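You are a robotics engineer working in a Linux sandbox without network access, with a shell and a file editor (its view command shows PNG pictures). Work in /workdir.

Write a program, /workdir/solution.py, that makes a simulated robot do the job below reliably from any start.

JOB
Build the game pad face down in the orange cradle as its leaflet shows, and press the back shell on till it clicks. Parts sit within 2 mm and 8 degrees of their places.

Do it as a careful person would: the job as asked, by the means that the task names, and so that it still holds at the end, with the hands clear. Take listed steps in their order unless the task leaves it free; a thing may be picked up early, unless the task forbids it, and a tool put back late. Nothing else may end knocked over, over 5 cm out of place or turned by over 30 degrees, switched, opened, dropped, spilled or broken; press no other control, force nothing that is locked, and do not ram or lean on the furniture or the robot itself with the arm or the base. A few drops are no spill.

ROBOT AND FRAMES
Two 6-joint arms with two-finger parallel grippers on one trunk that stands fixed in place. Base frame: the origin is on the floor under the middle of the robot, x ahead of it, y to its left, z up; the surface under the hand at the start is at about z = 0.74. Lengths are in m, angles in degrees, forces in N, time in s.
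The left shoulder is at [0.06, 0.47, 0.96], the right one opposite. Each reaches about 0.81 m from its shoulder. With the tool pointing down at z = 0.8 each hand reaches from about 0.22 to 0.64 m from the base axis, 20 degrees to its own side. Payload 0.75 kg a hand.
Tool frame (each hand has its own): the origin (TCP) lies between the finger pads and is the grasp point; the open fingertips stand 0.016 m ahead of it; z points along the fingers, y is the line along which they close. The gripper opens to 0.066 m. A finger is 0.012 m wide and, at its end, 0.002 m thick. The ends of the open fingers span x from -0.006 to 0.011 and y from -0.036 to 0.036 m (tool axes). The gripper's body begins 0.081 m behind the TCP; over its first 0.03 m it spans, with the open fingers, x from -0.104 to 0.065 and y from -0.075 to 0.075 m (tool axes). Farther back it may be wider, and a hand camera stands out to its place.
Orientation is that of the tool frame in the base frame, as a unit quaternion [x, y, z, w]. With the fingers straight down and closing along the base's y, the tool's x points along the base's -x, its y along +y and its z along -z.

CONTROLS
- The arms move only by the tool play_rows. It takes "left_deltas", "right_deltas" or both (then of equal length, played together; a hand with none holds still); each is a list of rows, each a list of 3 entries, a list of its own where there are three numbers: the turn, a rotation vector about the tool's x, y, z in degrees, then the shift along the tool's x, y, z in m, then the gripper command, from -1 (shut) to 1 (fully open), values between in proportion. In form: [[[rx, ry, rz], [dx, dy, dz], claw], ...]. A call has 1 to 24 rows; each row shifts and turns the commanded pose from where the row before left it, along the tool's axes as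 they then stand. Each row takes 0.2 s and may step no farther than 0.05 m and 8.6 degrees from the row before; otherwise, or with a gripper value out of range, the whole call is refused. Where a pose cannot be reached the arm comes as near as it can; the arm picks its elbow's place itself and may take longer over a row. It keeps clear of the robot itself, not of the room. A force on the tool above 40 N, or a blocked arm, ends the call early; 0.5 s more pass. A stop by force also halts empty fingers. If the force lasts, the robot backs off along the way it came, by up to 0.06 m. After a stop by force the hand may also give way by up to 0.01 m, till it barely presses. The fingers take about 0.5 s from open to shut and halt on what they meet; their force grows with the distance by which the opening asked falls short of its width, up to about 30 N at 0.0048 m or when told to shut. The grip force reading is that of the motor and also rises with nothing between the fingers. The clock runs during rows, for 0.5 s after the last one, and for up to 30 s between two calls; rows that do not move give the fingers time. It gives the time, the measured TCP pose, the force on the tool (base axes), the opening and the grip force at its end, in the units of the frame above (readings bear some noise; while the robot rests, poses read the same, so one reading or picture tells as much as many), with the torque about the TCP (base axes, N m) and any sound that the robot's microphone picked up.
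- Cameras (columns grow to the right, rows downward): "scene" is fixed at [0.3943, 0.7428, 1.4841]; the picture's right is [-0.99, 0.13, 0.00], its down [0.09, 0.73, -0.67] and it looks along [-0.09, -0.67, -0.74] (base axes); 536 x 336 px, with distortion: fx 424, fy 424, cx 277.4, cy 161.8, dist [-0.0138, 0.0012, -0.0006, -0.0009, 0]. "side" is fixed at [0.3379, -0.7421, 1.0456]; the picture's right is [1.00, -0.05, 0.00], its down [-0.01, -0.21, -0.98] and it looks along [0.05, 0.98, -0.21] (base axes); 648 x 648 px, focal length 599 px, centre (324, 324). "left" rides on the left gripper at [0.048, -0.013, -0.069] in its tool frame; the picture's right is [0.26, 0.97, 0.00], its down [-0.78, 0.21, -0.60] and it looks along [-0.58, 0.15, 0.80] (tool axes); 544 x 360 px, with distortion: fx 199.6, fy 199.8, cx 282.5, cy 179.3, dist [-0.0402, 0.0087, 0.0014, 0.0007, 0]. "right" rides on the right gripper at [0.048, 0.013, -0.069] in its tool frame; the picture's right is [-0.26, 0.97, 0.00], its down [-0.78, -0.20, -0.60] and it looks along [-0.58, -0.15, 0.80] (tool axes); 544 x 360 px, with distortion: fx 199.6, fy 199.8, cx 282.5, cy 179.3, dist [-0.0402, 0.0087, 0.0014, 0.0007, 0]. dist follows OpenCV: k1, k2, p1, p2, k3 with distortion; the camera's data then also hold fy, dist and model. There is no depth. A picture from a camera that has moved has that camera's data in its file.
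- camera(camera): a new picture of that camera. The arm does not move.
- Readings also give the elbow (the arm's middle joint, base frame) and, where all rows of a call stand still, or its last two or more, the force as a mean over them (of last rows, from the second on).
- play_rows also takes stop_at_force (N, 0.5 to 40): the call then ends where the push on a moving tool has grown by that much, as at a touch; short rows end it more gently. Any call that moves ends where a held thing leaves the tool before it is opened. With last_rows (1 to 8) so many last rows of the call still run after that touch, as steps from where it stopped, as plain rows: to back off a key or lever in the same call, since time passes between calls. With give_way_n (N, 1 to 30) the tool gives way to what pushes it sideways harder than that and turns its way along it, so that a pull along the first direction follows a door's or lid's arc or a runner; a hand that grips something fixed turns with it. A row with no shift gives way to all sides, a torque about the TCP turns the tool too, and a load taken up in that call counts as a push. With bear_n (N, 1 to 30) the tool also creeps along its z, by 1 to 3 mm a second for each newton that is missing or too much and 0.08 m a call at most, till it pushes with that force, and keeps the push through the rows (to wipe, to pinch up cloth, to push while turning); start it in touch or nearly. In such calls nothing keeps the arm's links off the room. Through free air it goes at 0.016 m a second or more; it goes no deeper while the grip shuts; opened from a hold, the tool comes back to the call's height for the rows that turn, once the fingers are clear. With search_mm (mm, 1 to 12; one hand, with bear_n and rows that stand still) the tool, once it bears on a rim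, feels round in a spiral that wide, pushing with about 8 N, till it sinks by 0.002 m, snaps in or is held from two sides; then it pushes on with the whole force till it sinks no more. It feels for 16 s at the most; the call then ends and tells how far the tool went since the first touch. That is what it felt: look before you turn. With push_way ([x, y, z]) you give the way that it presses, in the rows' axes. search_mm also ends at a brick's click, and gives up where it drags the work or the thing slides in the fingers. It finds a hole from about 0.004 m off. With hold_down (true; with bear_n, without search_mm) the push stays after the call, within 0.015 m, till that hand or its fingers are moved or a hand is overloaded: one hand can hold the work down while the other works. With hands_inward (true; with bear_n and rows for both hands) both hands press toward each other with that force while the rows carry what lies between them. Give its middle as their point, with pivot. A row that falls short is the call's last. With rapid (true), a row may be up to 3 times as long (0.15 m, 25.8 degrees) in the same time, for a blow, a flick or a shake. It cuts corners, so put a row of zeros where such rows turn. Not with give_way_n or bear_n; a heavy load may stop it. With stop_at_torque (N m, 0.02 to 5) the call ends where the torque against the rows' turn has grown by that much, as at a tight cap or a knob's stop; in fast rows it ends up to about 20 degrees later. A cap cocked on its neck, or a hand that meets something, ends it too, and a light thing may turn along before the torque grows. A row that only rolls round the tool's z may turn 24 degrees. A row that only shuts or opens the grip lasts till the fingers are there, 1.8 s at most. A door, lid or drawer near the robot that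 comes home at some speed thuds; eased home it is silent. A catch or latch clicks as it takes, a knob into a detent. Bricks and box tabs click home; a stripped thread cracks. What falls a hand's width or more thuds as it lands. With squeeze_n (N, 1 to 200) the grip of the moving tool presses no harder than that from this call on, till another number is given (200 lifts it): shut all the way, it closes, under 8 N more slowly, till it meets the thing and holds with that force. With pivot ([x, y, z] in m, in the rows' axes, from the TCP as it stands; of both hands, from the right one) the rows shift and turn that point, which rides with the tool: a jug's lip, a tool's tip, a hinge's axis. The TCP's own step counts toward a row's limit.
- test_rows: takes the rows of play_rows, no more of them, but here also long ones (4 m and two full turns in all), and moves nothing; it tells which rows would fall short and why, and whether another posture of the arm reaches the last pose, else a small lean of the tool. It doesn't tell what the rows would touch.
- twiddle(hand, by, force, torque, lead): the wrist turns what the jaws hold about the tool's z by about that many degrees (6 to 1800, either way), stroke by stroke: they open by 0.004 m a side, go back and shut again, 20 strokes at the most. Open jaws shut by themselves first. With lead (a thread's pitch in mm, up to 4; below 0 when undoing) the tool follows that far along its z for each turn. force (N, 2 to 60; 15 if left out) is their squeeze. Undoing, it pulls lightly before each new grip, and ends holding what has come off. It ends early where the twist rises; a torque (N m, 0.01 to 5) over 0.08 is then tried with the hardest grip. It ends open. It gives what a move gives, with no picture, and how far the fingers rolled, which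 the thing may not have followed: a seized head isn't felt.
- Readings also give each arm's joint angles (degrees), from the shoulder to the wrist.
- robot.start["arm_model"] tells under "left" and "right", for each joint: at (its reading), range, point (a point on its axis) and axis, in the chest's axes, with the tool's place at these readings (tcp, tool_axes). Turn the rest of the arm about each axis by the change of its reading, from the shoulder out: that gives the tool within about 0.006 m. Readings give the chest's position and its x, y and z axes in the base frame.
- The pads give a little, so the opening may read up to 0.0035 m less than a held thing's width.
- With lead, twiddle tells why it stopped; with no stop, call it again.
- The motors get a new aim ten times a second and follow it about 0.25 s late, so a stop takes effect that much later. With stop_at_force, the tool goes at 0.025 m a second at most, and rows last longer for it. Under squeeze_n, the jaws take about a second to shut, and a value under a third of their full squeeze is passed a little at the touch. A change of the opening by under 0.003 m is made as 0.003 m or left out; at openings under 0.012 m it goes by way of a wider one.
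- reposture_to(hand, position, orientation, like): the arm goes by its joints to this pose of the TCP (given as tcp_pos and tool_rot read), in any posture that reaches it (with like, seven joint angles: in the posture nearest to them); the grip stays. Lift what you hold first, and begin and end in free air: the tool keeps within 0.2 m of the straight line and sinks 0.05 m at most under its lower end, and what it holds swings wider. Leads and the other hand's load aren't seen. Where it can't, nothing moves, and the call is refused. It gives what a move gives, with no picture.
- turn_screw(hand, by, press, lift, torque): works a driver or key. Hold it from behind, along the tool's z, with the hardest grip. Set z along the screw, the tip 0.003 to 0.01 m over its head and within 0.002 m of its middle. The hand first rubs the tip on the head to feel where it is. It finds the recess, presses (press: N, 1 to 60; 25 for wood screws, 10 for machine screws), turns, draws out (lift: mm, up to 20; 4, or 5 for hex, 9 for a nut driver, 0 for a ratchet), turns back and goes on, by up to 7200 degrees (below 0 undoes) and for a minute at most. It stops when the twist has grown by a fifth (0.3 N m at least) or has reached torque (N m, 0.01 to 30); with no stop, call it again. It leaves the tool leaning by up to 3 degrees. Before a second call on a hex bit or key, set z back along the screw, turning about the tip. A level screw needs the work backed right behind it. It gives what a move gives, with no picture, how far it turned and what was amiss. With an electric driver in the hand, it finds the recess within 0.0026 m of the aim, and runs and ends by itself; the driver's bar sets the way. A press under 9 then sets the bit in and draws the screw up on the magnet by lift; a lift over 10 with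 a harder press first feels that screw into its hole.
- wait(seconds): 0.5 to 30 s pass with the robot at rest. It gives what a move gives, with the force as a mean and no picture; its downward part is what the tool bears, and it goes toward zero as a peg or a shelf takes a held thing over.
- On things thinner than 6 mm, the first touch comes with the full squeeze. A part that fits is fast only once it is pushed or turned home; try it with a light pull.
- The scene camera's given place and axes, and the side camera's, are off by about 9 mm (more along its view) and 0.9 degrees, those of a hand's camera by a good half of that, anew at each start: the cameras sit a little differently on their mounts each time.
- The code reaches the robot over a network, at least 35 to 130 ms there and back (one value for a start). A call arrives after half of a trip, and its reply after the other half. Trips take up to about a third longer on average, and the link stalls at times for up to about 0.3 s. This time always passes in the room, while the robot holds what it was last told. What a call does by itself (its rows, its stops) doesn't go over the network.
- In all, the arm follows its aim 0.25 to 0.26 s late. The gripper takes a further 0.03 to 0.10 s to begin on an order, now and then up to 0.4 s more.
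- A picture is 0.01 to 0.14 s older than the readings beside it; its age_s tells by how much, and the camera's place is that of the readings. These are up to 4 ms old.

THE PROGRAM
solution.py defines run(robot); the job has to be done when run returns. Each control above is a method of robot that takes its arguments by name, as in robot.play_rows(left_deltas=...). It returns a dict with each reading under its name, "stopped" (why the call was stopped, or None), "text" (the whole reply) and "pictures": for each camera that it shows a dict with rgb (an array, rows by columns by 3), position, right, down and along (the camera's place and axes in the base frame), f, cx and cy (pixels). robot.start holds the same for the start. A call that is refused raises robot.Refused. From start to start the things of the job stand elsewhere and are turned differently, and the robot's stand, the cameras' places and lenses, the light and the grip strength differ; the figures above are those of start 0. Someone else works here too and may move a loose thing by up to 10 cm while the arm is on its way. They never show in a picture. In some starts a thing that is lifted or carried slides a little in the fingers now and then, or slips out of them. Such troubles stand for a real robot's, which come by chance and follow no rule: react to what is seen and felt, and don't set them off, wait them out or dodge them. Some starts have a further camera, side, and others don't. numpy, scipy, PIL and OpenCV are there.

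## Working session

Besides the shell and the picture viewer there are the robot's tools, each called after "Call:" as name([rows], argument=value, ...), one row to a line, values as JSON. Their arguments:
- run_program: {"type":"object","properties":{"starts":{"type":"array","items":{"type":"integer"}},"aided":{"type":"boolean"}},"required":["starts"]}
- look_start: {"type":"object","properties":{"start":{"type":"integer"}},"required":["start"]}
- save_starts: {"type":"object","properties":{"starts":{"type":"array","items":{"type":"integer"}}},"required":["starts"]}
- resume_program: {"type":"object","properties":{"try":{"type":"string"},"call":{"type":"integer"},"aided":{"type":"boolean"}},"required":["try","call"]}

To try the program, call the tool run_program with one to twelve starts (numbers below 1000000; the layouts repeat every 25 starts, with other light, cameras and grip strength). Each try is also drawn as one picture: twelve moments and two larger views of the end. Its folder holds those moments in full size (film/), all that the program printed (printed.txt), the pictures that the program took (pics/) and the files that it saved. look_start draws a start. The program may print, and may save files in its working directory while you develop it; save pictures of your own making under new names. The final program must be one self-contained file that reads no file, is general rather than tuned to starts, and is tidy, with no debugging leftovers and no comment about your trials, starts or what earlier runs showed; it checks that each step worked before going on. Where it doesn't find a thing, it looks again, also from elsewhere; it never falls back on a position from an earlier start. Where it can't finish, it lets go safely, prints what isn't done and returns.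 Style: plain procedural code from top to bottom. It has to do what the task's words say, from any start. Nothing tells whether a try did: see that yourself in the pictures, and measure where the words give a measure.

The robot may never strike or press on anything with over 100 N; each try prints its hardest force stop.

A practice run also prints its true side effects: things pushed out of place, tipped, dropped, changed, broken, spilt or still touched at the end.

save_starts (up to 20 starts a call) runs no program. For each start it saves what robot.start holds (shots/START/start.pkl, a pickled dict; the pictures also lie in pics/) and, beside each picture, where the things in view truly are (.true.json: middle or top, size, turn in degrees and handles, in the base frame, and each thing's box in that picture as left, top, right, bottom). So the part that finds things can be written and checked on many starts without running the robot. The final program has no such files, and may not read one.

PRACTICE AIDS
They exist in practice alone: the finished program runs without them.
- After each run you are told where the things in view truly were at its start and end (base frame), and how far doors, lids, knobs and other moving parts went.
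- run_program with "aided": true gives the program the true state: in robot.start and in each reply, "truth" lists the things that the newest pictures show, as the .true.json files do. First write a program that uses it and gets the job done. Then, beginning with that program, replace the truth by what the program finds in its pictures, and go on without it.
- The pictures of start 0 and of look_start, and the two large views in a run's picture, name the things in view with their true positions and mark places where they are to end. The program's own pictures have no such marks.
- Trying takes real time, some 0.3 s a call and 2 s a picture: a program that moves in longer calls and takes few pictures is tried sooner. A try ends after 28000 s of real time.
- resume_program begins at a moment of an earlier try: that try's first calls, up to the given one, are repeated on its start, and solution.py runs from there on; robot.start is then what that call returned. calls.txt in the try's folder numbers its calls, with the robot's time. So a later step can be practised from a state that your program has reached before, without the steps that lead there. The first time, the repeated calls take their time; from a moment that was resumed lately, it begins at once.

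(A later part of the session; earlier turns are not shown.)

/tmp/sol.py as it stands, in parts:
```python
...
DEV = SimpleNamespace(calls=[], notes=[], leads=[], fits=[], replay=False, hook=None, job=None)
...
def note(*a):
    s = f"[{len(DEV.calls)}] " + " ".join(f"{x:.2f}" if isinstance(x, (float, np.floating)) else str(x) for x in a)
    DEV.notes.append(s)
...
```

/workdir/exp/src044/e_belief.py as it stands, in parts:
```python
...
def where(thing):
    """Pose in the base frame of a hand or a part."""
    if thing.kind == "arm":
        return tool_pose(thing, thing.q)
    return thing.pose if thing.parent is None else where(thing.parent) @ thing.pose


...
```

View /tmp/m622.png

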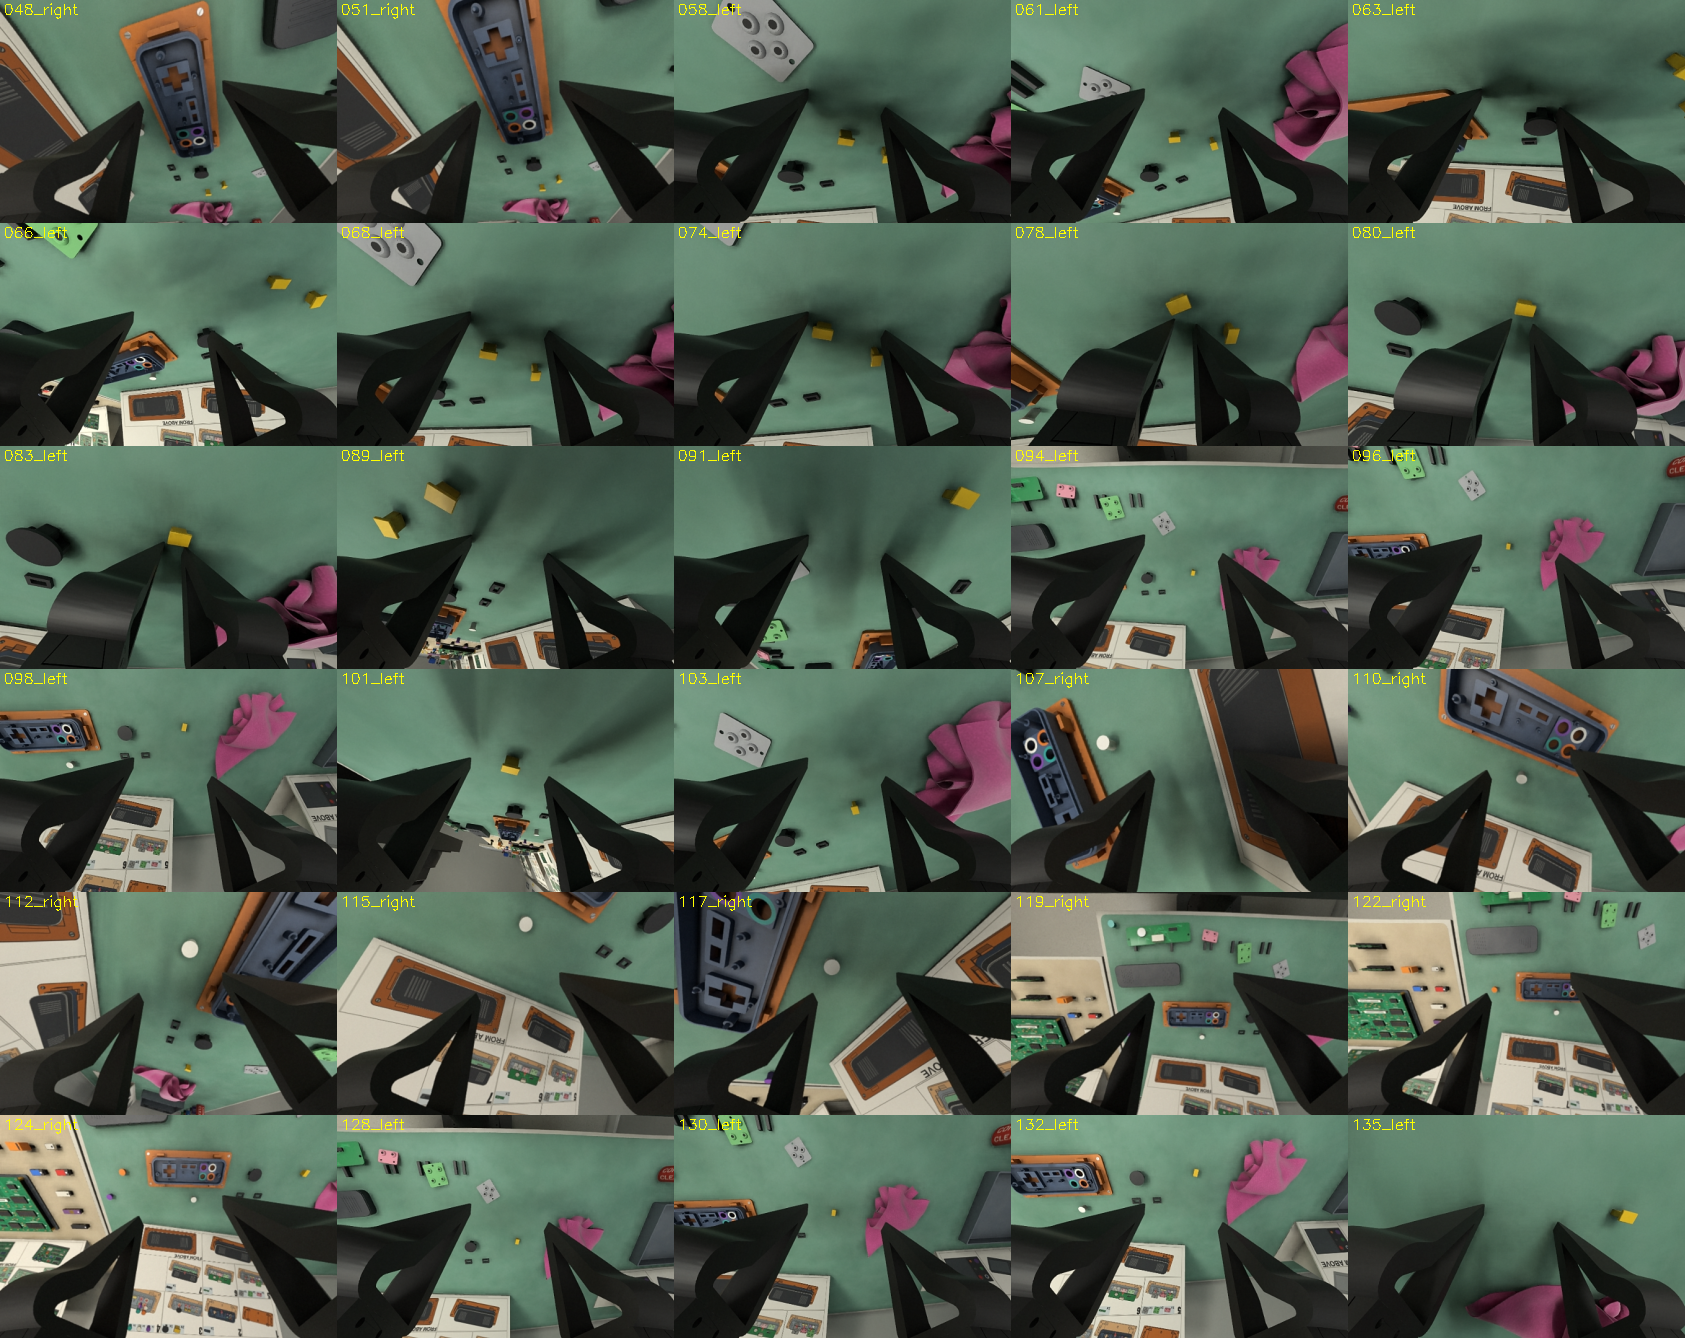

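```bash
cd /workdir && cat tools/build.py | cut -c1-170; cat src/e_belief.py | grep -v "^$" | cut -c1-150
```

```text
import glob,sys,re
def build(final=False,extra=()):
    s="\n\n".join(open(f).read().strip('\n')+"\n" for f in sorted(glob.glob('/workdir/src/*.py'))+list(extra))
    if final: return "".join(l for l in s.splitlines(True) if not l.rstrip().endswith('#dev'))
    return s+open('/workdir/exp/devhooks.py').read()
if __name__=='__main__':
    s=build('final' in sys.argv,[a for a in sys.argv[1:] if a.endswith('.py')])
    for a in sys.argv[1:]:
        if a.endswith('.pkl'):
            import zlib,base64,pickle,os
            b=open(a,'rb').read();s+=f"import zlib,base64\nRESUME=zlib.decompress(base64.b64decode({base64.b64encode(zlib.compress(b))}))\n"
            t=pickle.loads(b)['reply']['time_s'];L=[l.split() for l in open(os.path.dirname(a)+'/calls.txt') if l[0].isdigit()]
            i=min(range(len(L)),key=lambda i:abs(float(L[i][1])-t)+10*(L[i][3]=='camera'))
            while i+1<len(L) and L[i+1][3]=='camera': i+=1
            print('resume at call',L[i])
    compile(s,'solution.py','exec')
    open('/workdir/solution.py','w').write(s);print(s.count('\n'),'lines')
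# ---------------------------------------------------------------- where things are: one Kalman filter for all
# An arm's errors: joint offsets and the give of shoulder and elbow (degrees), the place of its base, a fixed twist
# of the tool, and a twist that drifts as the posture changes.
DRIFT = twist_scale(0.25, 0.7)
ARM_DOUBT = np.r_[0.8, 1.0, 1.2, 2.0, 2.0, 2.0, 0.5, 1.0, 3 * MM, 3 * MM, 4 * MM, twist_scale(0.3, 1.0), DRIFT]
TOOL_OFFSET = np.array([0, 0, 0, -1.1, 0, -2.5]) * MM
def tool_pose(arm, q, errors=None):
    """Where the tool truly is when the motors read q."""
    errors = arm.errors if errors is None else errors
    upper, fore = np.sin(np.radians([q[1] + UPPER_ARM_BEND, q[1] + q[2]]))
    give = np.r_[0, errors[6] * (0.8 * upper + 0.5 * fore), errors[7] * 0.5 * fore, 0, 0, 0]
    return (shift(*errors[8:11]) @ forward(arm.hand, q + errors[:6] + give)
            @ from_twist(TOOL_OFFSET + errors[11:17] + errors[17:]))
def motor_angles(arm, pose):
    """What the motors read when the tool truly is at this pose."""
    q = joints_for(arm.hand, pose)
    for _ in range(4):
        q = joints_for(arm.hand, forward(arm.hand, q) @ inverse(tool_pose(arm, q)) @ pose)
    return q
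def arm_moved(job, arm, q):
    keep, slot = np.exp(-(0.6 + norm((q - arm.q) * (1.5, 1.5, 1, 0.7, 0.7, 0.4))) / 60), arm.slot[17:]
    arm.q = q
    arm.errors[17:] *= keep
    job.doubt[slot] *= keep
    job.doubt[:, slot] *= keep
    job.doubt[slot, slot] += (1 - keep ** 2) * DRIFT ** 2
def where(thing):
    """Pose in the base frame of a hand or a part."""
    if thing.kind == "arm":
        return tool_pose(thing, thing.q)
    return thing.pose if thing.parent is None else where(thing.parent) @ thing.pose
def sensitivity(job, thing):
    """How the pose of a hand or a part twists with each state of the filter."""
    matrix = np.zeros((6, len(job.doubt)))
    if thing.kind == "arm":
        matrix[:, thing.slot] = slopes_of(lambda errors: tool_pose(thing, thing.q, errors), thing.errors)
        return matrix
    matrix[:, thing.slot] = np.eye(6)
    return matrix if thing.parent is None else matrix + adjoint(inverse(thing.pose)) @ sensitivity(job, thing.parent)
def relative(job, frame, part):
    """Pose of a part as seen from a hand, another part or (None) the base, and its sensitivity."""
    if frame is None:
        return where(part), sensitivity(job, part)
    pose = inverse(where(frame)) @ where(part)
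    return pose, sensitivity(job, part) - adjoint(inverse(pose)) @ sensitivity(job, frame)
def loosen(job, part, doubt):
    job.doubt[np.ix_(part.slot, part.slot)] += doubt
def attach(job, part, parent):
    """From now on the part rides with this hand or part, or (None) stays on the table."""
    change = np.eye(len(job.doubt))
    part.pose, change[part.slot] = relative(job, parent, part)
    part.parent, job.doubt = parent, change @ job.doubt @ change.T
def suppose(job, part, pose, doubt, parent=None):
    """Drop what was known about a part and start from this pose."""
    part.pose, part.parent = pose, parent
    job.doubt[part.slot] = 0
    job.doubt[:, part.slot] = 0
    loosen(job, part, doubt)
def correct(job, matrix, information, pull, noise):
    """Take in a measurement of matrix @ state, given by its information and its weighted surprise."""
    shared = job.doubt @ matrix.T
    gain = shared @ np.linalg.inv(information @ (matrix @ shared + noise) + np.eye(len(matrix)))
    job.doubt -= gain @ information @ shared.T
    job.doubt = (job.doubt + job.doubt.T) / 2
    step = gain @ pull
    for arm in job.arms:
        arm.errors = arm.errors + step[arm.slot]
    for part in job.parts:
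        if part.pose is not None:
            part.pose = part.pose @ from_twist(step[part.slot])
```

```bash
cd /workdir && P=runs/046_start622/pics; python tools/mont.py /tmp/m622b.png 2 1.3 $P/000_left.png $P/016_left.png $P/018_left.png $P/021_left.png; grep -n "^def " src/f_seeing.py src/d_vision.py | cut -c1-110 | sed 's#src/##' | tr '\n' ';'
```

```text
f_seeing.py:11:def camera_pose(picture):;f_seeing.py:16:def calibrate_camera(arm, picture):;f_seeing.py:35:def tone(colours):;f_seeing.py:41:def unlike(view, paint):;f_seeing.py:45:def look(job, arm):;f_seeing.py:59:def load_of(job, arm):;f_seeing.py:63:def world_in(view):;f_seeing.py:68:def on_map(view, mask, height):;f_seeing.py:78:def covered_by(view, parts, paints=PAINT):;f_seeing.py:86:def sample(view, pose, points):;f_seeing.py:90:def colour_at(view, part, outline, height):;f_seeing.py:95:def shows_contacts(view, pad, pose):;f_seeing.py:102:def note_mat(job, view):;f_seeing.py:109:def note_stumps(job, view):;f_seeing.py:117:def shape_of(part):;f_seeing.py:130:def scenery(job, view, part, pose):;f_seeing.py:147:def believable(fit, share):;f_seeing.py:153:def refit(view, bodies, fit, prior, doubt):;f_seeing.py:165:def take_in(job, view, part, fit):;f_seeing.py:178:def track(job, view, part, share=0.62, quality=0.0):;f_seeing.py:203:def middle_of(part):;f_seeing.py:207:def spot_under(part):;f_seeing.py:211:def lose(job, part):;f_seeing.py:218:def often_missed(part, spot):;f_seeing.py:222:def patches(job, view, part):;f_seeing.py:252:def laid_down(part, turn):;f_seeing.py:257:def resting_poses(part, rise):;f_seeing.py:274:def share_for(part):;f_seeing.py:279:def recognise(job, view, part, spot, reach=0.008):;f_seeing.py:325:def discover(job, view, part):;f_seeing.py:335:def mismatch(tones, colours):;f_seeing.py:340:def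 agreement(shot, window, drawn):;f_seeing.py:346:def make_shot(job, view, key):;f_seeing.py:360:def gain_from(shot, key, pose):;f_seeing.py:372:def locate(job, key, shots, spot):;d_vision.py:9:def make_view(picture):;d_vision.py:21:def project(view, points):;d_vision.py:25:def rays(view, pixels):;d_vision.py:29:def counted(first, counts):;d_vision.py:35:def render(view, bodies, corner, size, zoom=1.0):;d_vision.py:70:def shade(drawing, up):;d_vision.py:76:def sums_by(index, values, count):;d_vision.py:80:def adapt_colours(drawing, colour, image, inner):;d_vision.py:91:def grow(mask, pixels):;d_vision.py:95:def slopes(image):;d_vision.py:99:def window_for(view, bodies, owner, margin):;d_vision.py:108:def cut_out(view, corner, size):;d_vision.py:119:def edge_field(image):;d_vision.py:125:def best_shift(view, bodies, owner, up, reach):;d_vision.py:150:def profiles(image, pixels, normals, half):;d_vision.py:160:def match_edges(view, bodies, owner, up, reach, adapt):;d_vision.py:218:def off_colour(seen, painted):;d_vision.py:225:def edge_offsets(edges, expected, spread):;d_vision.py:235:def edge_motion(view, edges, pose, local):;d_vision.py:244:def fit_pose(view, bodies, owner, up, pose, prior, doubt, passes):;
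```

View /tmp/m622b.png

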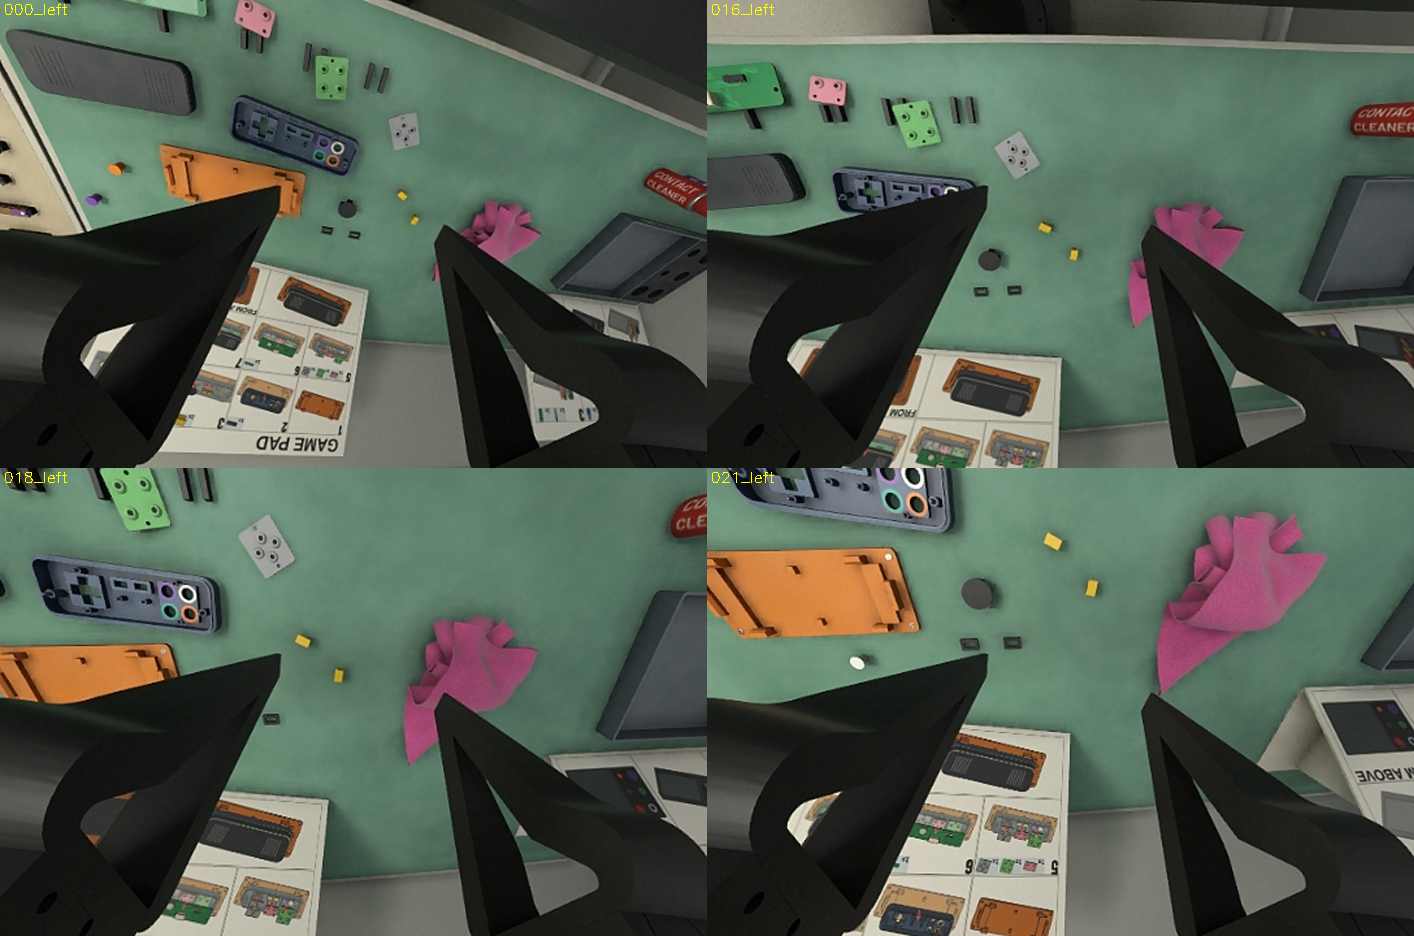

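```bash
cd /workdir && cat exp/devhooks.py | cut -c1-200 | head -70; sed -n 11,57p src/f_seeing.py | grep -v "^$" | cut -c1-190; sed -n 147,200p src/f_seeing.py | grep -v "^$" | cut -c1-190
```

```text
import pickle as _pickle, time as _time, os as _os, traceback as _tb
np.set_printoptions(precision=2, suppress=True, linewidth=200)
DEV = SimpleNamespace(calls=[], notes=[], leads=[], fits=[], replay=False, hook=None, job=None)
_U = np.array([57.296] * 3 + [1e3] * 3)
def note(*a):
    s = f"[{len(DEV.calls)}] " + " ".join(f"{x:.2f}" if isinstance(x, (float, np.floating)) else str(x) for x in a)
    DEV.notes.append(s)
def note_fit(what, job, view, part, fit, pose):
    if DEV.hook: DEV.hook(what, job, view, part, fit, pose)
    if fit is None: return note("  " + what, part.name, "none")
    note("  " + what, part.name, f"s{fit.share:.2f} q{fit.quality:.2f} n{fit.count} t{fit.tint:.2f} d{norm(fit.pose[:3, 3]):.2f}", to_twist(inverse(pose) @ fit.pose) * _U)
    DEV.fits.append(dict(call=len(DEV.calls), what=what, name=part.name, hand=view.arm.hand, q=view.arm.q, eye=view.arm.eye, held=getattr(load_of(job, view.arm), 'name', None), fit=vars(fit), prior=po
def note_lead(arm, step, miss):
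    DEV.leads.append((arm.hand, arm.q, joints_for(arm.hand, arm.command), step, miss, len(DEV.calls)))
RESUME = None
def _truth(part):
    n = {'circuit board': 'pad circuit board'}.get(part.name, 'menu key' if 'menu key' in part.name else 'pad button' if part.name.endswith('button') else part.name)
    T = [t for t in (DEV.calls[-1][2].get('truth') or []) if t['name'] == n] if DEV.calls and not isinstance(DEV.calls[-1][2], str) else []
    return min(T, key=lambda t: norm(t['centre'] - where(part)[:3, 3])) if T and part.pose is not None else None
def truth_of(part):
    t = _truth(part)
    return f"TRUE {[round(x * 1e3) for x in t['centre']]} y{t['yaw']:.0f} t{t['tilt']}" if t else ""
def true_done(part):
    t = _truth(part)
    return bool(t) and t['foot_top_z'][0] < .7535 + (part.seat[2, 3] if part.kind != 'shell' else 0) and t['tilt'] < 8 and t['foot_top_z'][0] > .745
def checkpoint(job, part):
    note("=====", part.name, "t", job.reply["time_s"])
    if not DEV.replay:
        d = dict(vars(job)); d.pop("robot"); d["reply"] = dict(job.reply); d["bare"] = np.packbits(job.bare)
        _pickle.dump(d, open(f"ck_{job.parts.index(part) if 0 else [p.name for p in job.parts].index(part.name)}.pkl", "wb"))
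def resumed(robot):
    if RESUME is None: return None
    d = _pickle.loads(RESUME); d["bare"] = np.unpackbits(d["bare"]).reshape(MAP_SIZE) > 0
    DEV.job = SimpleNamespace(robot=robot, **d)
    for p, n in zip(DEV.job.parts, make_parts()):
        for k, v in vars(n).items():
            if k in KINDS[n.kind] or k == "grips" or not hasattr(p, k) or k == "mesh" and p.kind != "shell": setattr(p, k, v)
        if not hasattr(p.mesh, "light"): p.mesh.light = 1.0
    if not hasattr(DEV.job, "riders"): DEV.job.riders = []
    return DEV.job
_begin, _look_round = begin, look_round
def begin(robot):
    DEV.job = resumed(robot) or _begin(robot)
    return DEV.job
def look_round(job):
    return RESUME is not None or _look_round(job)
class _Rec:
    def __init__(s, robot): s.r = robot; s.start = robot.start; s.Refused = robot.Refused
    def __getattr__(s, name):
        def f(**kw):
            try: r = getattr(s.r, name)(**kw)
            except s.r.Refused as e:
                DEV.calls.append((name, kw, str(e))); note("REFUSED", name, e); raise
            c = dict(r)
            if c.get('pictures'): c['pictures'] = {k: {**p, 'rgb': cv2.imencode('.png', p['rgb'])[1]} for k, p in c['pictures'].items()}
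            DEV.calls.append((name, kw, c))
            odd = [l for l in r.get('text', '').split('\n') if name != 'camera' and 'every row' not in l and not l.startswith(('time_s', 'left', 'right', 'chest', 'stops so far'))]
            if odd: note("TEXT", name, " | ".join(odd)[:300])
            return r
        return f
_run = run
def run(robot):
    t = _time.time(); c = _time.process_time()
    try: _run(_Rec(robot))
    except Exception:
        note(_tb.format_exc()); raise
    finally:
        if not DEV.replay:
def camera_pose(picture):
    left, _, right = np.linalg.svd(np.c_[picture["right"], picture["down"], picture["along"]])
    return make_pose(left @ right, picture["position"])
def calibrate_camera(arm, picture):
    """Learn from the open fingers how the camera sits on the hand, and from the mat how it sees colours."""
    view, mount = make_view(picture), inverse(forward(arm.hand, arm.q)) @ camera_pose(picture)
    mesh, doubt, fits = finger_mesh(arm.opening), adjoint(mount) @ variance(0.4, (4, 4, 8)) @ adjoint(mount).T, []
    for depth in np.arange(-15, 22, 3) * MM:
        pose = shift(0, 0, depth) @ inverse(mount)
        for reach in (60, 16):
            pose = best_shift(view, [(FINGERS, mesh, pose)], FINGERS, -UP, reach)[1]
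        fits.append(fit_pose(view, [(FINGERS, mesh, pose)], FINGERS, -mount[2, :3], pose, inverse(mount), doubt,
                             WIDE_SEARCH))
    fit = max(filter(None, fits), key=lambda fit: fit.quality)
    red, green, blue = view.image.transpose(2, 0, 1)
    mat = view.image[(green > 1.15 * red) & (green > 1.02 * blue) & (green > 60)]
    if fit.quality > arm.eye_quality and len(mat) > 10000:
        arm.eye, arm.eye_quality = fit.pose, fit.quality
        arm.gains = np.float32(PAINT["mat"] / np.median(mat, axis=0))
    note("eye", arm.hand, fit.share, fit.quality, arm.gains)  #dev
def tone(colours):
    """Colours on a scale on which light and shade count for little."""
    logs = np.log(np.maximum(np.float32(colours), 0) + 12)
    return logs - 0.75 * logs.mean(axis=-1, keepdims=True)
def unlike(view, paint):
    return np.linalg.norm(view.tones - tone(PAINT[paint]), axis=2)
def look(job, arm):
    """A new picture from a hand's camera."""
    picture = job.robot.camera(camera=arm.hand)["pictures"][arm.hand]
    if arm.eye_quality < 0.5 and arm.opening > 0.06 and not load_of(job, arm):
        calibrate_camera(arm, picture)
    view = make_view(picture)
    view.image *= arm.gains
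    view.arm, view.fingers = arm, (FINGERS, finger_mesh(arm.opening), arm.eye)
    view.tones = tone(cv2.GaussianBlur(view.image, (0, 0), 1.2)[::FINE, ::FINE])
    view.hidden = grow(render(view, [view.fingers], np.zeros(2), view.size, 1 / FINE).face > 0, 3)
    view.mat = (unlike(view, "mat") < 0.14) & ~view.hidden
    return view
def believable(fit, share):
    """Whether about this share of a fit's edges is in the picture, in the right colours. Of many, fewer will do."""
    return (fit is not None and fit.share > share - min(fit.count / 4000, 0.15) and fit.count >= 10
            and fit.support.min() > share - 0.4 and fit.tint < 0.06)
def refit(view, bodies, fit, prior, doubt):
    """Where the picture doesn't bear out a fit's turn or place, try again from either side of it."""
    start, length = fit.pose, np.ptp(bodies[0][1].start[:, 0])
    strides = np.diag([0, 0, 0.01 / length, 0.003 + 0.06 * length, 0.004, 0])[2:5]
    for axis, step in product(np.argsort(fit.support), (1, -1, 2, -2)):
        if fit.share > 0.25 and fit.count > 40 and fit.support[axis] < 0.5:
            guess = start @ from_twist(step * strides[axis])
            other = fit_pose(view, bodies, TARGET, world_in(view)[:3, 2], guess, prior, doubt, WIDE_SEARCH)
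            fit = other if other and other.quality > fit.quality else fit
    return fit
def take_in(job, view, part, fit):
    """Correct the filter by a fit. Blur distorts a small thing, so its distance and its turn count for less."""
    pose, matrix = relative(job, view.arm, part)
    surprise, middle = to_twist(inverse(view.arm.eye @ pose) @ fit.pose), shift(0, 0, part.size[2] / 2)
    sight = inverse(fit.pose @ middle)[:3, 3]
    pixels = part.size.max() * view.focal / norm(sight)
    blur = 1.2 / pixels + (13 / pixels) ** 2
    noise = variance(0.05 + 35 * blur, 0.7 * norm(sight))
    noise[3:, 3:] += np.outer(sight, sight) * blur ** 2
    correct(job, matrix, fit.information, fit.information @ surprise + fit.pull,
            adjoint(middle) @ noise @ adjoint(middle).T)
def track(job, view, part, share=0.62, quality=0.0):
    """Fit a part near where it is expected, and correct the filter by it. False if it isn't seen there."""
    pose, matrix = relative(job, view.arm, part)
    pose, up = view.arm.eye @ pose, world_in(view)[:3, 2]
    if pose[2, 3] < 0.02:
        return False
    doubt = 4 * matrix @ job.doubt @ matrix.T + variance(0.5, 0.5)
    bodies = scenery(job, view, part, pose)
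    reach = np.clip(np.sqrt(np.trace(doubt[3:, 3:])) * view.focal / pose[2, 3], 8, 80)
    fit = fit_pose(view, bodies, TARGET, up, pose, pose, doubt, CLOSE_SEARCH) if reach < 14 else None
    if not believable(fit, 0.85):
        guess = best_shift(view, bodies, TARGET, up, reach)[1]
        wide = fit_pose(view, bodies, TARGET, up, guess, pose, doubt, WIDE_SEARCH)
        fit = max(filter(None, (fit, wide)), key=lambda fit: fit.quality, default=None)
        fit = fit and refit(view, bodies, fit, pose, doubt)
    note_fit("track", job, view, part, fit, pose)  #dev
    if not believable(fit, share) or fit.quality < quality:
        return False
    surprise = to_twist(inverse(pose) @ fit.pose)
    if surprise @ np.linalg.solve(doubt, surprise) > 12:
        return False
    take_in(job, view, part, fit)
    return True
```

```bash
cd /workdir && sed -n 48,195p src/g_moving.py | grep -v "^$" | cut -c1-170
```

```text
# ---------------------------------------------------------------- moving the arms
# A joint stays put until its command leads it by sag + friction. Per joint (degrees): a constant, the sag per
# load, the friction, and the friction per load. These are refined with every move. GIVE: how soft each one is.
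LEAD = np.array([[0, 0, 0.22, 0], [0, -1.2, 0.2, 0.5], [0, -1.2, 0.15, 0.4],
                 [0, -8, 0.17, 0], [0, -8, 0.2, 0], [0, 0, 0.27, 0]], float)
LEAD_DOUBT = np.array([[0.05, 0, 0.1, 0], [0.2, 0.3, 0.1, 0.2], [0.2, 0.4, 0.1, 0.2],
                       [0.2, 6, 0.1, 2], [0.2, 6, 0.1, 2], [0.1, 0, 0.1, 0]])
GIVE = np.array([1, 1, 1, 5, 5, 5])
COMMAND_SCATTER = twist_scale(0.17, 0.5)
PARK = {"left": shift(0.3, 0.42, 1.0) @ DOWN, "right": shift(0.3, -0.42, 1.0) @ DOWN}
class Dropped(Exception):
    """The held part has slipped out of the fingers."""
def read_pose(reply, hand):
    return make_pose(Rotation.from_quat(reply[hand + "_tool_rot"]).as_matrix(), reply[hand + "_tcp_pos"])
def take_readings(job, reply):
    job.reply = reply
    for arm in job.arms:
        arm_moved(job, arm, joints_for(arm.hand, read_pose(reply, arm.hand)))
        arm.opening = reply[arm.hand + "_gripper_width"]
def row_between(start, end, claw):
    step = to_twist(inverse(start) @ end)
    return [np.degrees(step[:3]).round(2).tolist(), step[3:].round(4).tolist(), claw]
def play(job, arm, poses, **options):
    """Take the arm's command through these poses. False if the robot cut the move short."""
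    rows = []
    for pose in poses:
        while True:
            step = to_twist(inverse(arm.command) @ pose)
            pieces = np.ceil(max(np.degrees(norm(step[:3])) / 8.5, norm(step[3:]) / 0.049, 1))
            rows.append(row_between(np.eye(4), from_twist(step / pieces), arm.claw))
            arm.command = arm.command @ from_twist(np.r_[np.radians(rows[-1][0]), rows[-1][1]])
            if pieces == 1:
                break
    for first in range(0, len(rows), 24):
        take_readings(job, job.robot.play_rows(**{arm.hand + "_deltas": rows[first:first + 24]}, **options))
        cut_short = job.reply["stopped"] or "out of reach" in job.reply["text"]
        if cut_short:
            note("STOP", job.reply["stopped"])  #dev
            arm.command, arm.in_step = forward(arm.hand, arm.q + friction(arm, arm.q)[0]), False
            break
    if load_of(job, arm) and (arm.opening < arm.empty_at or "left the tool" in job.reply["text"]):
        raise Dropped
    return not cut_short
def friction(arm, q):
    """For each joint the lead of the command at which it hangs slack, and the further lead at which it moves."""
    loads = gravity_loads(q)
    return arm.lead[:, 0] + arm.lead[:, 1] * loads, np.maximum(arm.lead[:, 2] + arm.lead[:, 3] * np.abs(loads), 0.05)
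def joint_slopes(arm, q):
    return slopes_of(lambda angles: forward(arm.hand, angles), q)
def learn_friction(arm, ways):
    """Refine the arm's leads from where it has come to rest, its joints having last turned these ways (-1 to 1)."""
    loads = gravity_loads(arm.q)
    terms = (np.eye(6)[..., None] * np.c_[np.ones(6), loads, ways, ways * np.abs(loads)]).reshape(6, -1)
    scatter = np.linalg.inv(joint_slopes(arm, arm.q)) * COMMAND_SCATTER
    noise = scatter @ scatter.T + np.diag((0.04 + friction(arm, arm.q)[1] * (1.08 - np.abs(ways))) ** 2)
    arm.lead_doubt[::4, ::4] += np.eye(6) * (0.01 + 0.01 * min(norm(arm.q - arm.learnt_at), 10)) ** 2
    shared = arm.lead_doubt @ terms.T
    gain = shared @ np.linalg.inv(terms @ shared + noise)
    miss = joints_for(arm.hand, arm.command) - arm.q - terms @ arm.lead.ravel()
    note_lead(arm, ways, miss)  #dev
    arm.lead += (gain @ miss).reshape(6, 4) / max(1, np.abs(miss).max())
    arm.lead_doubt -= gain @ shared.T
    arm.learnt_at = arm.q
def get_in_step(job, arm):
    """In free air, give the arm an absolute command, so that the program knows what it is aiming at."""
    pose = forward(arm.hand, arm.q + friction(arm, arm.q)[0])
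    try:
        take_readings(job, job.robot.reposture_to(hand=arm.hand, position=pose[:3, 3].tolist(),
                                                  orientation=Rotation.from_matrix(pose[:3, :3]).as_quat().tolist()))
    except job.robot.Refused:
        return
    arm.command, arm.in_step = pose, True
def claw_for(opening):
    return float(np.clip(opening / 0.033 - 1, -1, 1))
def set_jaws(job, arm, opening, squeeze=200):
    arm.claw = claw_for(opening)
    play(job, arm, [arm.command], squeeze_n=squeeze)
def route(job, arm, goal, margin):
    """Tool poses, a row apart, that lead to the goal with this margin over everything on the way."""
    load, start = load_of(job, arm), where(arm)
    heights, points = widened(height_map(job, load), 12), hand_points(arm.opening)
    if load:
        points = np.vstack([points, apply(load.pose, np.vstack([load.mesh.start, load.mesh.middle]))])
    angles = np.linspace(joints_for(arm.hand, start), joints_for(arm.hand, goal), 41)
    wrists = np.linspace(apply(start, (0, 0, -HAND_LENGTH)), apply(goal, (0, 0, -HAND_LENGTH)), 41)
    poses = [make_pose(forward(arm.hand, q)[:3, :3], wrist) @ shift(0, 0, HAND_LENGTH)
             for q, wrist in zip(angles, wrists)]
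    places = np.array([pose[:2, 3] for pose in poses])
    needed = np.array([max(0, margin - clearance(heights, apply(pose, points))) for pose in poses])
    lifts = np.max(needed - 0.5 * np.linalg.norm(places - places[:, None], axis=2), axis=1)
    poses = ([shift(0, 0, lift) @ start for lift in np.arange(0, lifts[0], 0.002)]
             + [shift(0, 0, lift) @ pose for lift, pose in zip(lifts, poses)]
             + [shift(0, 0, lift) @ goal for lift in np.arange(0, lifts[-1], 0.002)[::-1]])
    effort = np.cumsum([0] + [max(angle_between(a, b) / 7.5, norm(a[:3, 3] - b[:3, 3]) / 0.035, 1e-6)
                              for a, b in zip(poses, poses[1:])])
    pace = np.cumsum([0.25, 0.6] + [1] * int(np.ceil(max(effort[-1] - 1.7, 0))) + [0.6, 0.25])
    stops = np.minimum(np.interp(pace / pace[-1] * effort[-1], effort, np.arange(len(poses))), len(poses) - 1.000001)
    return [poses[int(stop)] @ from_twist(stop % 1 * to_twist(inverse(poses[int(stop)]) @ poses[int(stop) + 1]))
            for stop in stops]
def travel(job, arm, goal):
    """Move through free air to a tool pose, after parking the other arm. False if it doesn't get there."""
    for other in job.arms:
        if other is not arm and not other.parked and goal is not PARK[arm.hand]:
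            travel(job, other, PARK[other.hand])
    for margin in (0.02, 0.045):
        if not arm.in_step:
            low = clearance(height_map(job, load_of(job, arm)), apply(where(arm), hand_points(arm.opening)))
            if low < 0.04:
                play(job, arm, [shift(0, 0, lift) @ arm.command for lift in (0.01, 0.025, 0.04)])
            get_in_step(job, arm)
        path = np.array([arm.q] + [motor_angles(arm, pose) for pose in route(job, arm, goal, margin)])
        commands = []
        for q, step in zip(path[1:], np.diff(path, axis=0)):
            slack, band = friction(arm, q)
            commands.append(forward(arm.hand, q + slack + band * np.tanh(step / 0.05)))
        arrived = play(job, arm, commands + commands[-1:])
        arm.parked = arrived and goal is PARK[arm.hand]
        if arrived:
            learn_friction(arm, np.tanh((path[-1] - path[-2]) / 0.3))
            return True
    return False
```

```bash
cd /workdir && cat > exp/early.py <<'EOF'
_look0 = look
def look(job, arm):
    note("ERR", arm.hand, arm.errors[:8], arm.errors[8:11] * 1e3, "tcp", job.reply[arm.hand + "_tcp_pos"], "belief", where(arm)[:3, 3] * 1e3, "cmd", arm.command[:3, 3] * 1e3)
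    if len(DEV.calls) > 62:
        raise StopIteration
    return _look0(job, arm)
EOF
python tools/build.py exp/early.py
```

```text
2205 lines
```

Call:
run_program(starts=[622], aided=true)

```text
start 622: the program crashed; ended at 101 s after 64 calls; force stops 2, the hardest at 52 N; side effects: none; picture: runs/047_start622/film.png
truly, at the start (base frame, m): front shell middle [0.371, -0.034, 0.752], turned -98.0 degrees; direction key middle [0.464, 0.058, 0.747], turned -103.0 degrees; pad button middle [0.468, -0.273, 0.747], turned -151.0 degrees; pad button middle [0.228, -0.323, 0.747], turned -176.0 degrees; pad button middle [0.535, -0.094, 0.747], turned 85.0 degrees; pad button middle [0.532, -0.322, 0.747], turned -76.0 degrees; menu key middle [0.418, 0.137, 0.747], turned -118.0 degrees; menu key middle [0.46, 0.176, 0.747], turned -10.0 degrees; direction contact pad middle [0.326, 0.108, 0.742], turned -61.0 degrees; button contact pad middle [0.287, -0.002, 0.748], turned -81.0 degrees; menu contact pad middle [0.25, -0.092, 0.746], turned -100.0 degrees; pad circuit board middle [0.248, -0.216, 0.751], turned -85.0 degrees; back shell middle [0.347, -0.247, 0.748], turned -87.0 degrees; clock oscillator middle [0.415, -0.425, 0.751], turned -90.0 degrees; program chip middle [0.47, -0.425, 0.749], turned -90.0 degrees; relay middle [0.415, -0.49, 0.758], turned -90.0 degrees
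truly, at the end (base frame, m): front shell middle [0.463, -0.115, 0.763], turned -90.0 degrees; direction key middle [0.464, 0.058, 0.747], turned -103.0 degrees; pad button middle [0.468, -0.273, 0.747], turned -151.0 degrees; pad button middle [0.228, -0.323, 0.747], turned -176.0 degrees; pad button middle [0.535, -0.094, 0.747], turned 85.0 degrees; pad button middle [0.532, -0.322, 0.747], turned -76.0 degrees; menu key middle [0.429, 0.176, 0.747], turned -105.0 degrees; menu key middle [0.46, 0.176, 0.747], turned -10.0 degrees; direction contact pad middle [0.326, 0.108, 0.742], turned -61.0 degrees; button contact pad middle [0.287, -0.002, 0.748], turned -81.0 degrees; menu contact pad middle [0.25, -0.092, 0.746], turned -100.0 degrees; pad circuit board middle [0.248, -0.216, 0.751], turned -85.0 degrees; back shell middle [0.347, -0.247, 0.748], turned -87.0 degrees; pink cloth middle [0.466, 0.333, 0.759], its own corners [[0.438, 0.295, 0.741], [0.393, 0.365, 0.76], [0.396, 0.308, 0.757], [0.597, 0.27, 0.757]], 23% lying open; clock oscillator middle [0.415, -0.425, 0.751], turned -90.0 degrees; relay middle [0.415, -0.49, 0.758], turned -90.0 degrees
Traceback (most recent call last):
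  File "solution.py", line 2198, in run
    try: _run(_Rec(robot))
         ~~~~^^^^^^^^^^^^^
  File "solution.py", line 2117, in run
    assemble(job)
    ~~~~~~~~^^^^^
  File "solution.py", line 2109, in assemble
    if part.tries > MOST_TRIES or not find(job, part):
                                      ~~~~^^^^^^^^^^^
  File "solution.py", line 1643, in find
    if search(job, part):
       ~~~~~~^^^^^^^^^^^
  File "solution.py", line 1628, in search
    seek_at(job, arms[0], part, part.missed[-1])
    ~~~~~~~^^^^^^^^^^^^^^^^^^^^^^^^^^^^^^^^^^^^^
  File "solution.py", line 1615, in seek_at
    view = look_at(job, arm, part)
  File "solution.py", line 1603, in look_at
    view = look(job, arm)
  File "solution.py", line 2131, in look
    raise StopIteration
StopIteration
```

```bash
cd /workdir && cp exp/final044.py solution.py; grep -v "nudge\|  lower\|at gate" runs/047_start622/notes.txt | grep -v "recognise" | cut -c1-200 | awk '!/track/ || /^\[(1[4-9]|2[0-1]|5[2-9]|6[0-9])\]/' | head -60
```

```text
[0] eye left 1.00 0.89 [1.07 1.11 1.14]
[0] eye right 0.97 0.80 [0.99 1.03 1.07]
[4] ERR right [0. 0. 0. 0. 0. 0. 0. 0.] [0. 0. 0.] tcp [0.3272, -0.152, 0.9978] belief [ 328.88 -151.72  999.93] cmd [ 327.73 -147.16 1005.31]
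[6] ERR right [ 0.26  0.32  0.07 -2.7   0.41  0.16  0.07  0.02] [0.1  0.66 0.04] tcp [0.3951, -0.1938, 1.0021] belief [ 399.61 -199.72  999.93] cmd [ 399.38 -193.28 1009.89]
[8] ERR right [ 0.02  0.34  0.07 -3.07  0.65 -0.6   0.04  0.03] [-0.9   1.86 -0.57] tcp [0.4556, -0.1431, 1.0017] belief [ 460.34 -150.27  999.46] cmd [ 456.45 -139.58 1011.26]
[11] ERR left [0. 0. 0. 0. 0. 0. 0. 0.] [0. 0. 0.] tcp [0.3266, 0.1511, 0.9974] belief [328.29 150.82 999.53] cmd [ 327.36  147.87 1005.3 ]
[13] ERR left [ 1.68 -2.45 -0.92  0.18  3.6   2.41 -0.55 -0.32] [0.91 3.52 3.72] tcp [0.3953, 0.1812, 0.9636] belief [399.18 200.71 999.73] cmd [401.75 180.33 971.86]
[14]   track cradle s0.77 q0.33 n282 t0.01 d0.46 [ 1.06  2.46  1.39 -8.84  3.19 42.17]
[14]   track front shell s0.32 q0.18 n377 t0.02 d0.42 [ 0.2  -0.88  1.63 -2.66  3.61 -0.72]
[14]   track back shell s0.24 q0.12 n34 t0.07 d0.57 [  0.86  -0.06   0.74  -5.04 -10.02   6.22]
[14]   track circuit board s0.50 q0.29 n15 t0.04 d0.55 [-0.44 -1.6  -1.24 -7.3  -7.26  5.6 ]
[14]   track direction key none
[14]   track direction contact pad s0.21 q0.09 n49 t0.03 d0.36 [ 1.74  1.25  0.54 -2.9  -6.2  -6.14]
[14]   track button contact pad s0.16 q0.07 n44 t0.02 d0.39 [-0.22  2.62 -6.26 -2.31  2.42 10.02]
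[14]   track menu contact pad s0.33 q0.12 n21 t0.11 d0.46 [-10.84   5.67   7.68  -0.38  -1.01   2.51]
[14]   track white button none
[14]   track orange button none
[14]   track purple button none
[14]   track first menu key s0.83 q0.44 n24 t0.01 d0.35 [ 1.46 -0.54 -2.25 -4.09  5.34  9.34]
[14]   track second menu key s0.80 q0.42 n20 t0.01 d0.36 [ 0.52  0.33 -5.2  -0.96 -4.55  0.38]
[15] ERR left [ 1.55 -2.3  -1.1   0.03  3.35  2.22 -0.54 -0.36] [1.07 5.16 2.7 ] tcp [0.4558, 0.1302, 0.9627] belief [ 460.53  151.92 1001.14] cmd [456.85 125.24 972.02]
[16]   track cradle s0.20 q0.09 n180 t0.01 d0.44 [ 0.51 -0.31  0.82 -4.67  4.58 -0.97]
[16]   track front shell s0.40 q0.22 n370 t0.02 d0.40 [-0.65  0.12  0.51  9.58 -7.75 -2.64]
[16]   track back shell s0.30 q0.11 n8 t0.10 d0.53 [ 1.32  0.95 -0.56 -2.54  5.02  4.95]
[16]   track circuit board none
[16]   track direction key s0.69 q0.46 n50 t0.01 d0.31 [ 0.32  0.24  7.17 11.79 -8.54 44.12]
[16]   track direction contact pad none
[16]   track button contact pad none
[16]   track menu contact pad none
[16]   track white button s0.18 q0.05 n7 t0.07 d0.44 [-1.49 -0.67 -1.05 -4.67 -9.62 11.07]
[16]   track orange button none
[16]   track purple button s0.42 q0.10 n16 t0.23 d0.61 [  1.89  -1.64  -2.63   4.47   7.3  -26.19]
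[16]   track first menu key s1.00 q0.52 n36 t0.01 d0.31 [ 2.31 -0.07 -5.3   7.16 14.57 20.74]
[16]   track second menu key s0.41 q0.20 n11 t0.11 d0.34 [-0.31 -1.03 -1.45  4.91 -5.23  0.99]
[16] ===== front shell t 32.80
[16] plan front shell right w58.0 g8 c0.0 lean 0 tilt 0 cost 0.63 spot None q [ 54.  51.  67.   0.  62. -27.]
[18] ERR right [-0.03  0.42  0.   -3.23  0.95 -1.   -0.03 -0.01] [-1.01  1.5  -1.17] tcp [0.3716, -0.0294, 0.8035] belief [376.25 -36.6  800.94] cmd [373.28 -22.59 813.14]
[19] plan front shell right w58.0 g8 c0.0 lean 0 tilt 0 cost 0.02 spot None q [ 54.  51.  67.  -0.  62. -27.]
[20] ERR right [-0.04  0.42  0.04 -3.23  0.99 -1.   -0.06  0.02] [-0.83  1.73 -0.99] tcp [0.3702, -0.028, 0.7859] belief [374.77 -35.22 783.81] cmd [369.08 -24.08 791.56]
[21]   track front shell s0.94 q0.63 n1122 t0.01 d0.12 [ 0.4  -0.01  0.12 -0.24 -0.02 -0.01]
[23] closed 57.10 of 58.00 force 23.40 [0.7, 0.4, 4.2]
[24] ERR right [-0.07  0.48  0.11 -3.16  1.   -1.01 -0.06 -0.07] [-0.75  1.69 -0.38] tcp [0.3695, -0.0289, 0.7739] belief [373.84 -36.47 771.85] cmd [374.58 -19.91 798.23]
[26] ERR right [-0.14  0.38  0.2  -3.15  0.93 -1.1  -0.07  0.02] [-0.26  2.25 -0.57] tcp [0.4149, -0.1108, 0.8098] belief [ 418.19 -119.37  808.05] cmd [ 421.65 -107.59  828.86]
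[29] ERR right [-0.15  0.31  0.2  -3.15  0.85 -1.1  -0.01  0.1 ] [-0.38  2.19 -0.36] tcp [0.4629, -0.1104, 0.788] belief [ 465.58 -119.48  786.2 ] cmd [ 462.87 -105.43  793.42]
[37] ERR right [-0.16  0.35  0.19 -3.15  0.86 -1.12 -0.04  0.11] [-0.42  2.19 -0.32] tcp [0.4571, -0.1537, 0.8097] belief [ 458.83 -162.71  808.21] cmd [ 463.15 -152.74  829.48]
[38] RESULT front shell True [ 0.29  0.15 -0.04  0.12 -0.3   0.28] TRUE [463, -115, 763] y-90 t0
[39] ERR right [-0.17  0.31  0.15 -3.14  0.8  -1.15 -0.02  0.21] [-0.53  2.08 -0.18] tcp [0.4604, -0.0921, 0.8151] belief [ 461.   -101.43  811.51] cmd [462.34 -86.19 825.49]
[40] RINGS ('orange', 'teal', 'white', 'purple') 0.49 0
[40] ===== first menu key t 64.00
[40] plan first menu key left w15.0 g8 c0.0 lean 0 tilt 0 cost 3.48 spot (array([0.34, 0.  ]), 0) q [-43.  45.  78.   0.  57. -20.]
[42] TEXT play_rows stopped in row 14 (left hand): the force on the tool passed its limit at 52 N (the readings are from after the stop); the commanded pose is now the measured one
[42] STOP stopped in row 14 (left hand): the force on the tool passed its limit at 52 N (the readings are from after the stop); the commanded pose is now the measured one
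[45] ERR left [ 1.61 -2.39 -1.11  0.02  3.49  2.21 -0.56 -0.36] [0.88 5.33 2.83] tcp [0.3804, 0.1391, 0.7604] belief [395.59 149.65 794.86] cmd [384.4  136.12 748.51]
[46] MOVED first menu key TRUE [418, 137, 747] y-118 t0
[47] ERR left [ 1.61 -2.39 -1.11  0.02  3.49  2.21 -0.56 -0.36] [0.88 5.33 2.83] tcp [0.3655, 0.1688, 0.7914] belief [378.77 179.75 824.28] cmd [370.89 167.59 806.41]
[48] plan first menu key left w15.0 g8 c0.0 lean 0 tilt 2 cost 3.17 spot (array([0.34, 0.  ]), 0) q [-41.  48.  71.  -1.  59. -17.]
[49] TEXT play_rows stopped in row 5 (left hand): the force on the tool passed its limit at 49 N (the readings are from after the stop); the commanded pose is now the measured one
[49] STOP stopped in row 5 (left hand): the force on the tool passed its limit at 49 N (the readings are from after the stop); the commanded pose is now the measured one
[52] ERR left [ 1.6  -2.36 -1.19  0.02  3.54  2.21 -0.55 -0.37] [1.   5.27 2.66] tcp [0.4099, 0.1316, 0.7597] belief [425.47 143.03 795.66] cmd [414.28 130.17 744.79]
[53] MOVED first menu key TRUE [418, 137, 747] y-118 t0
```

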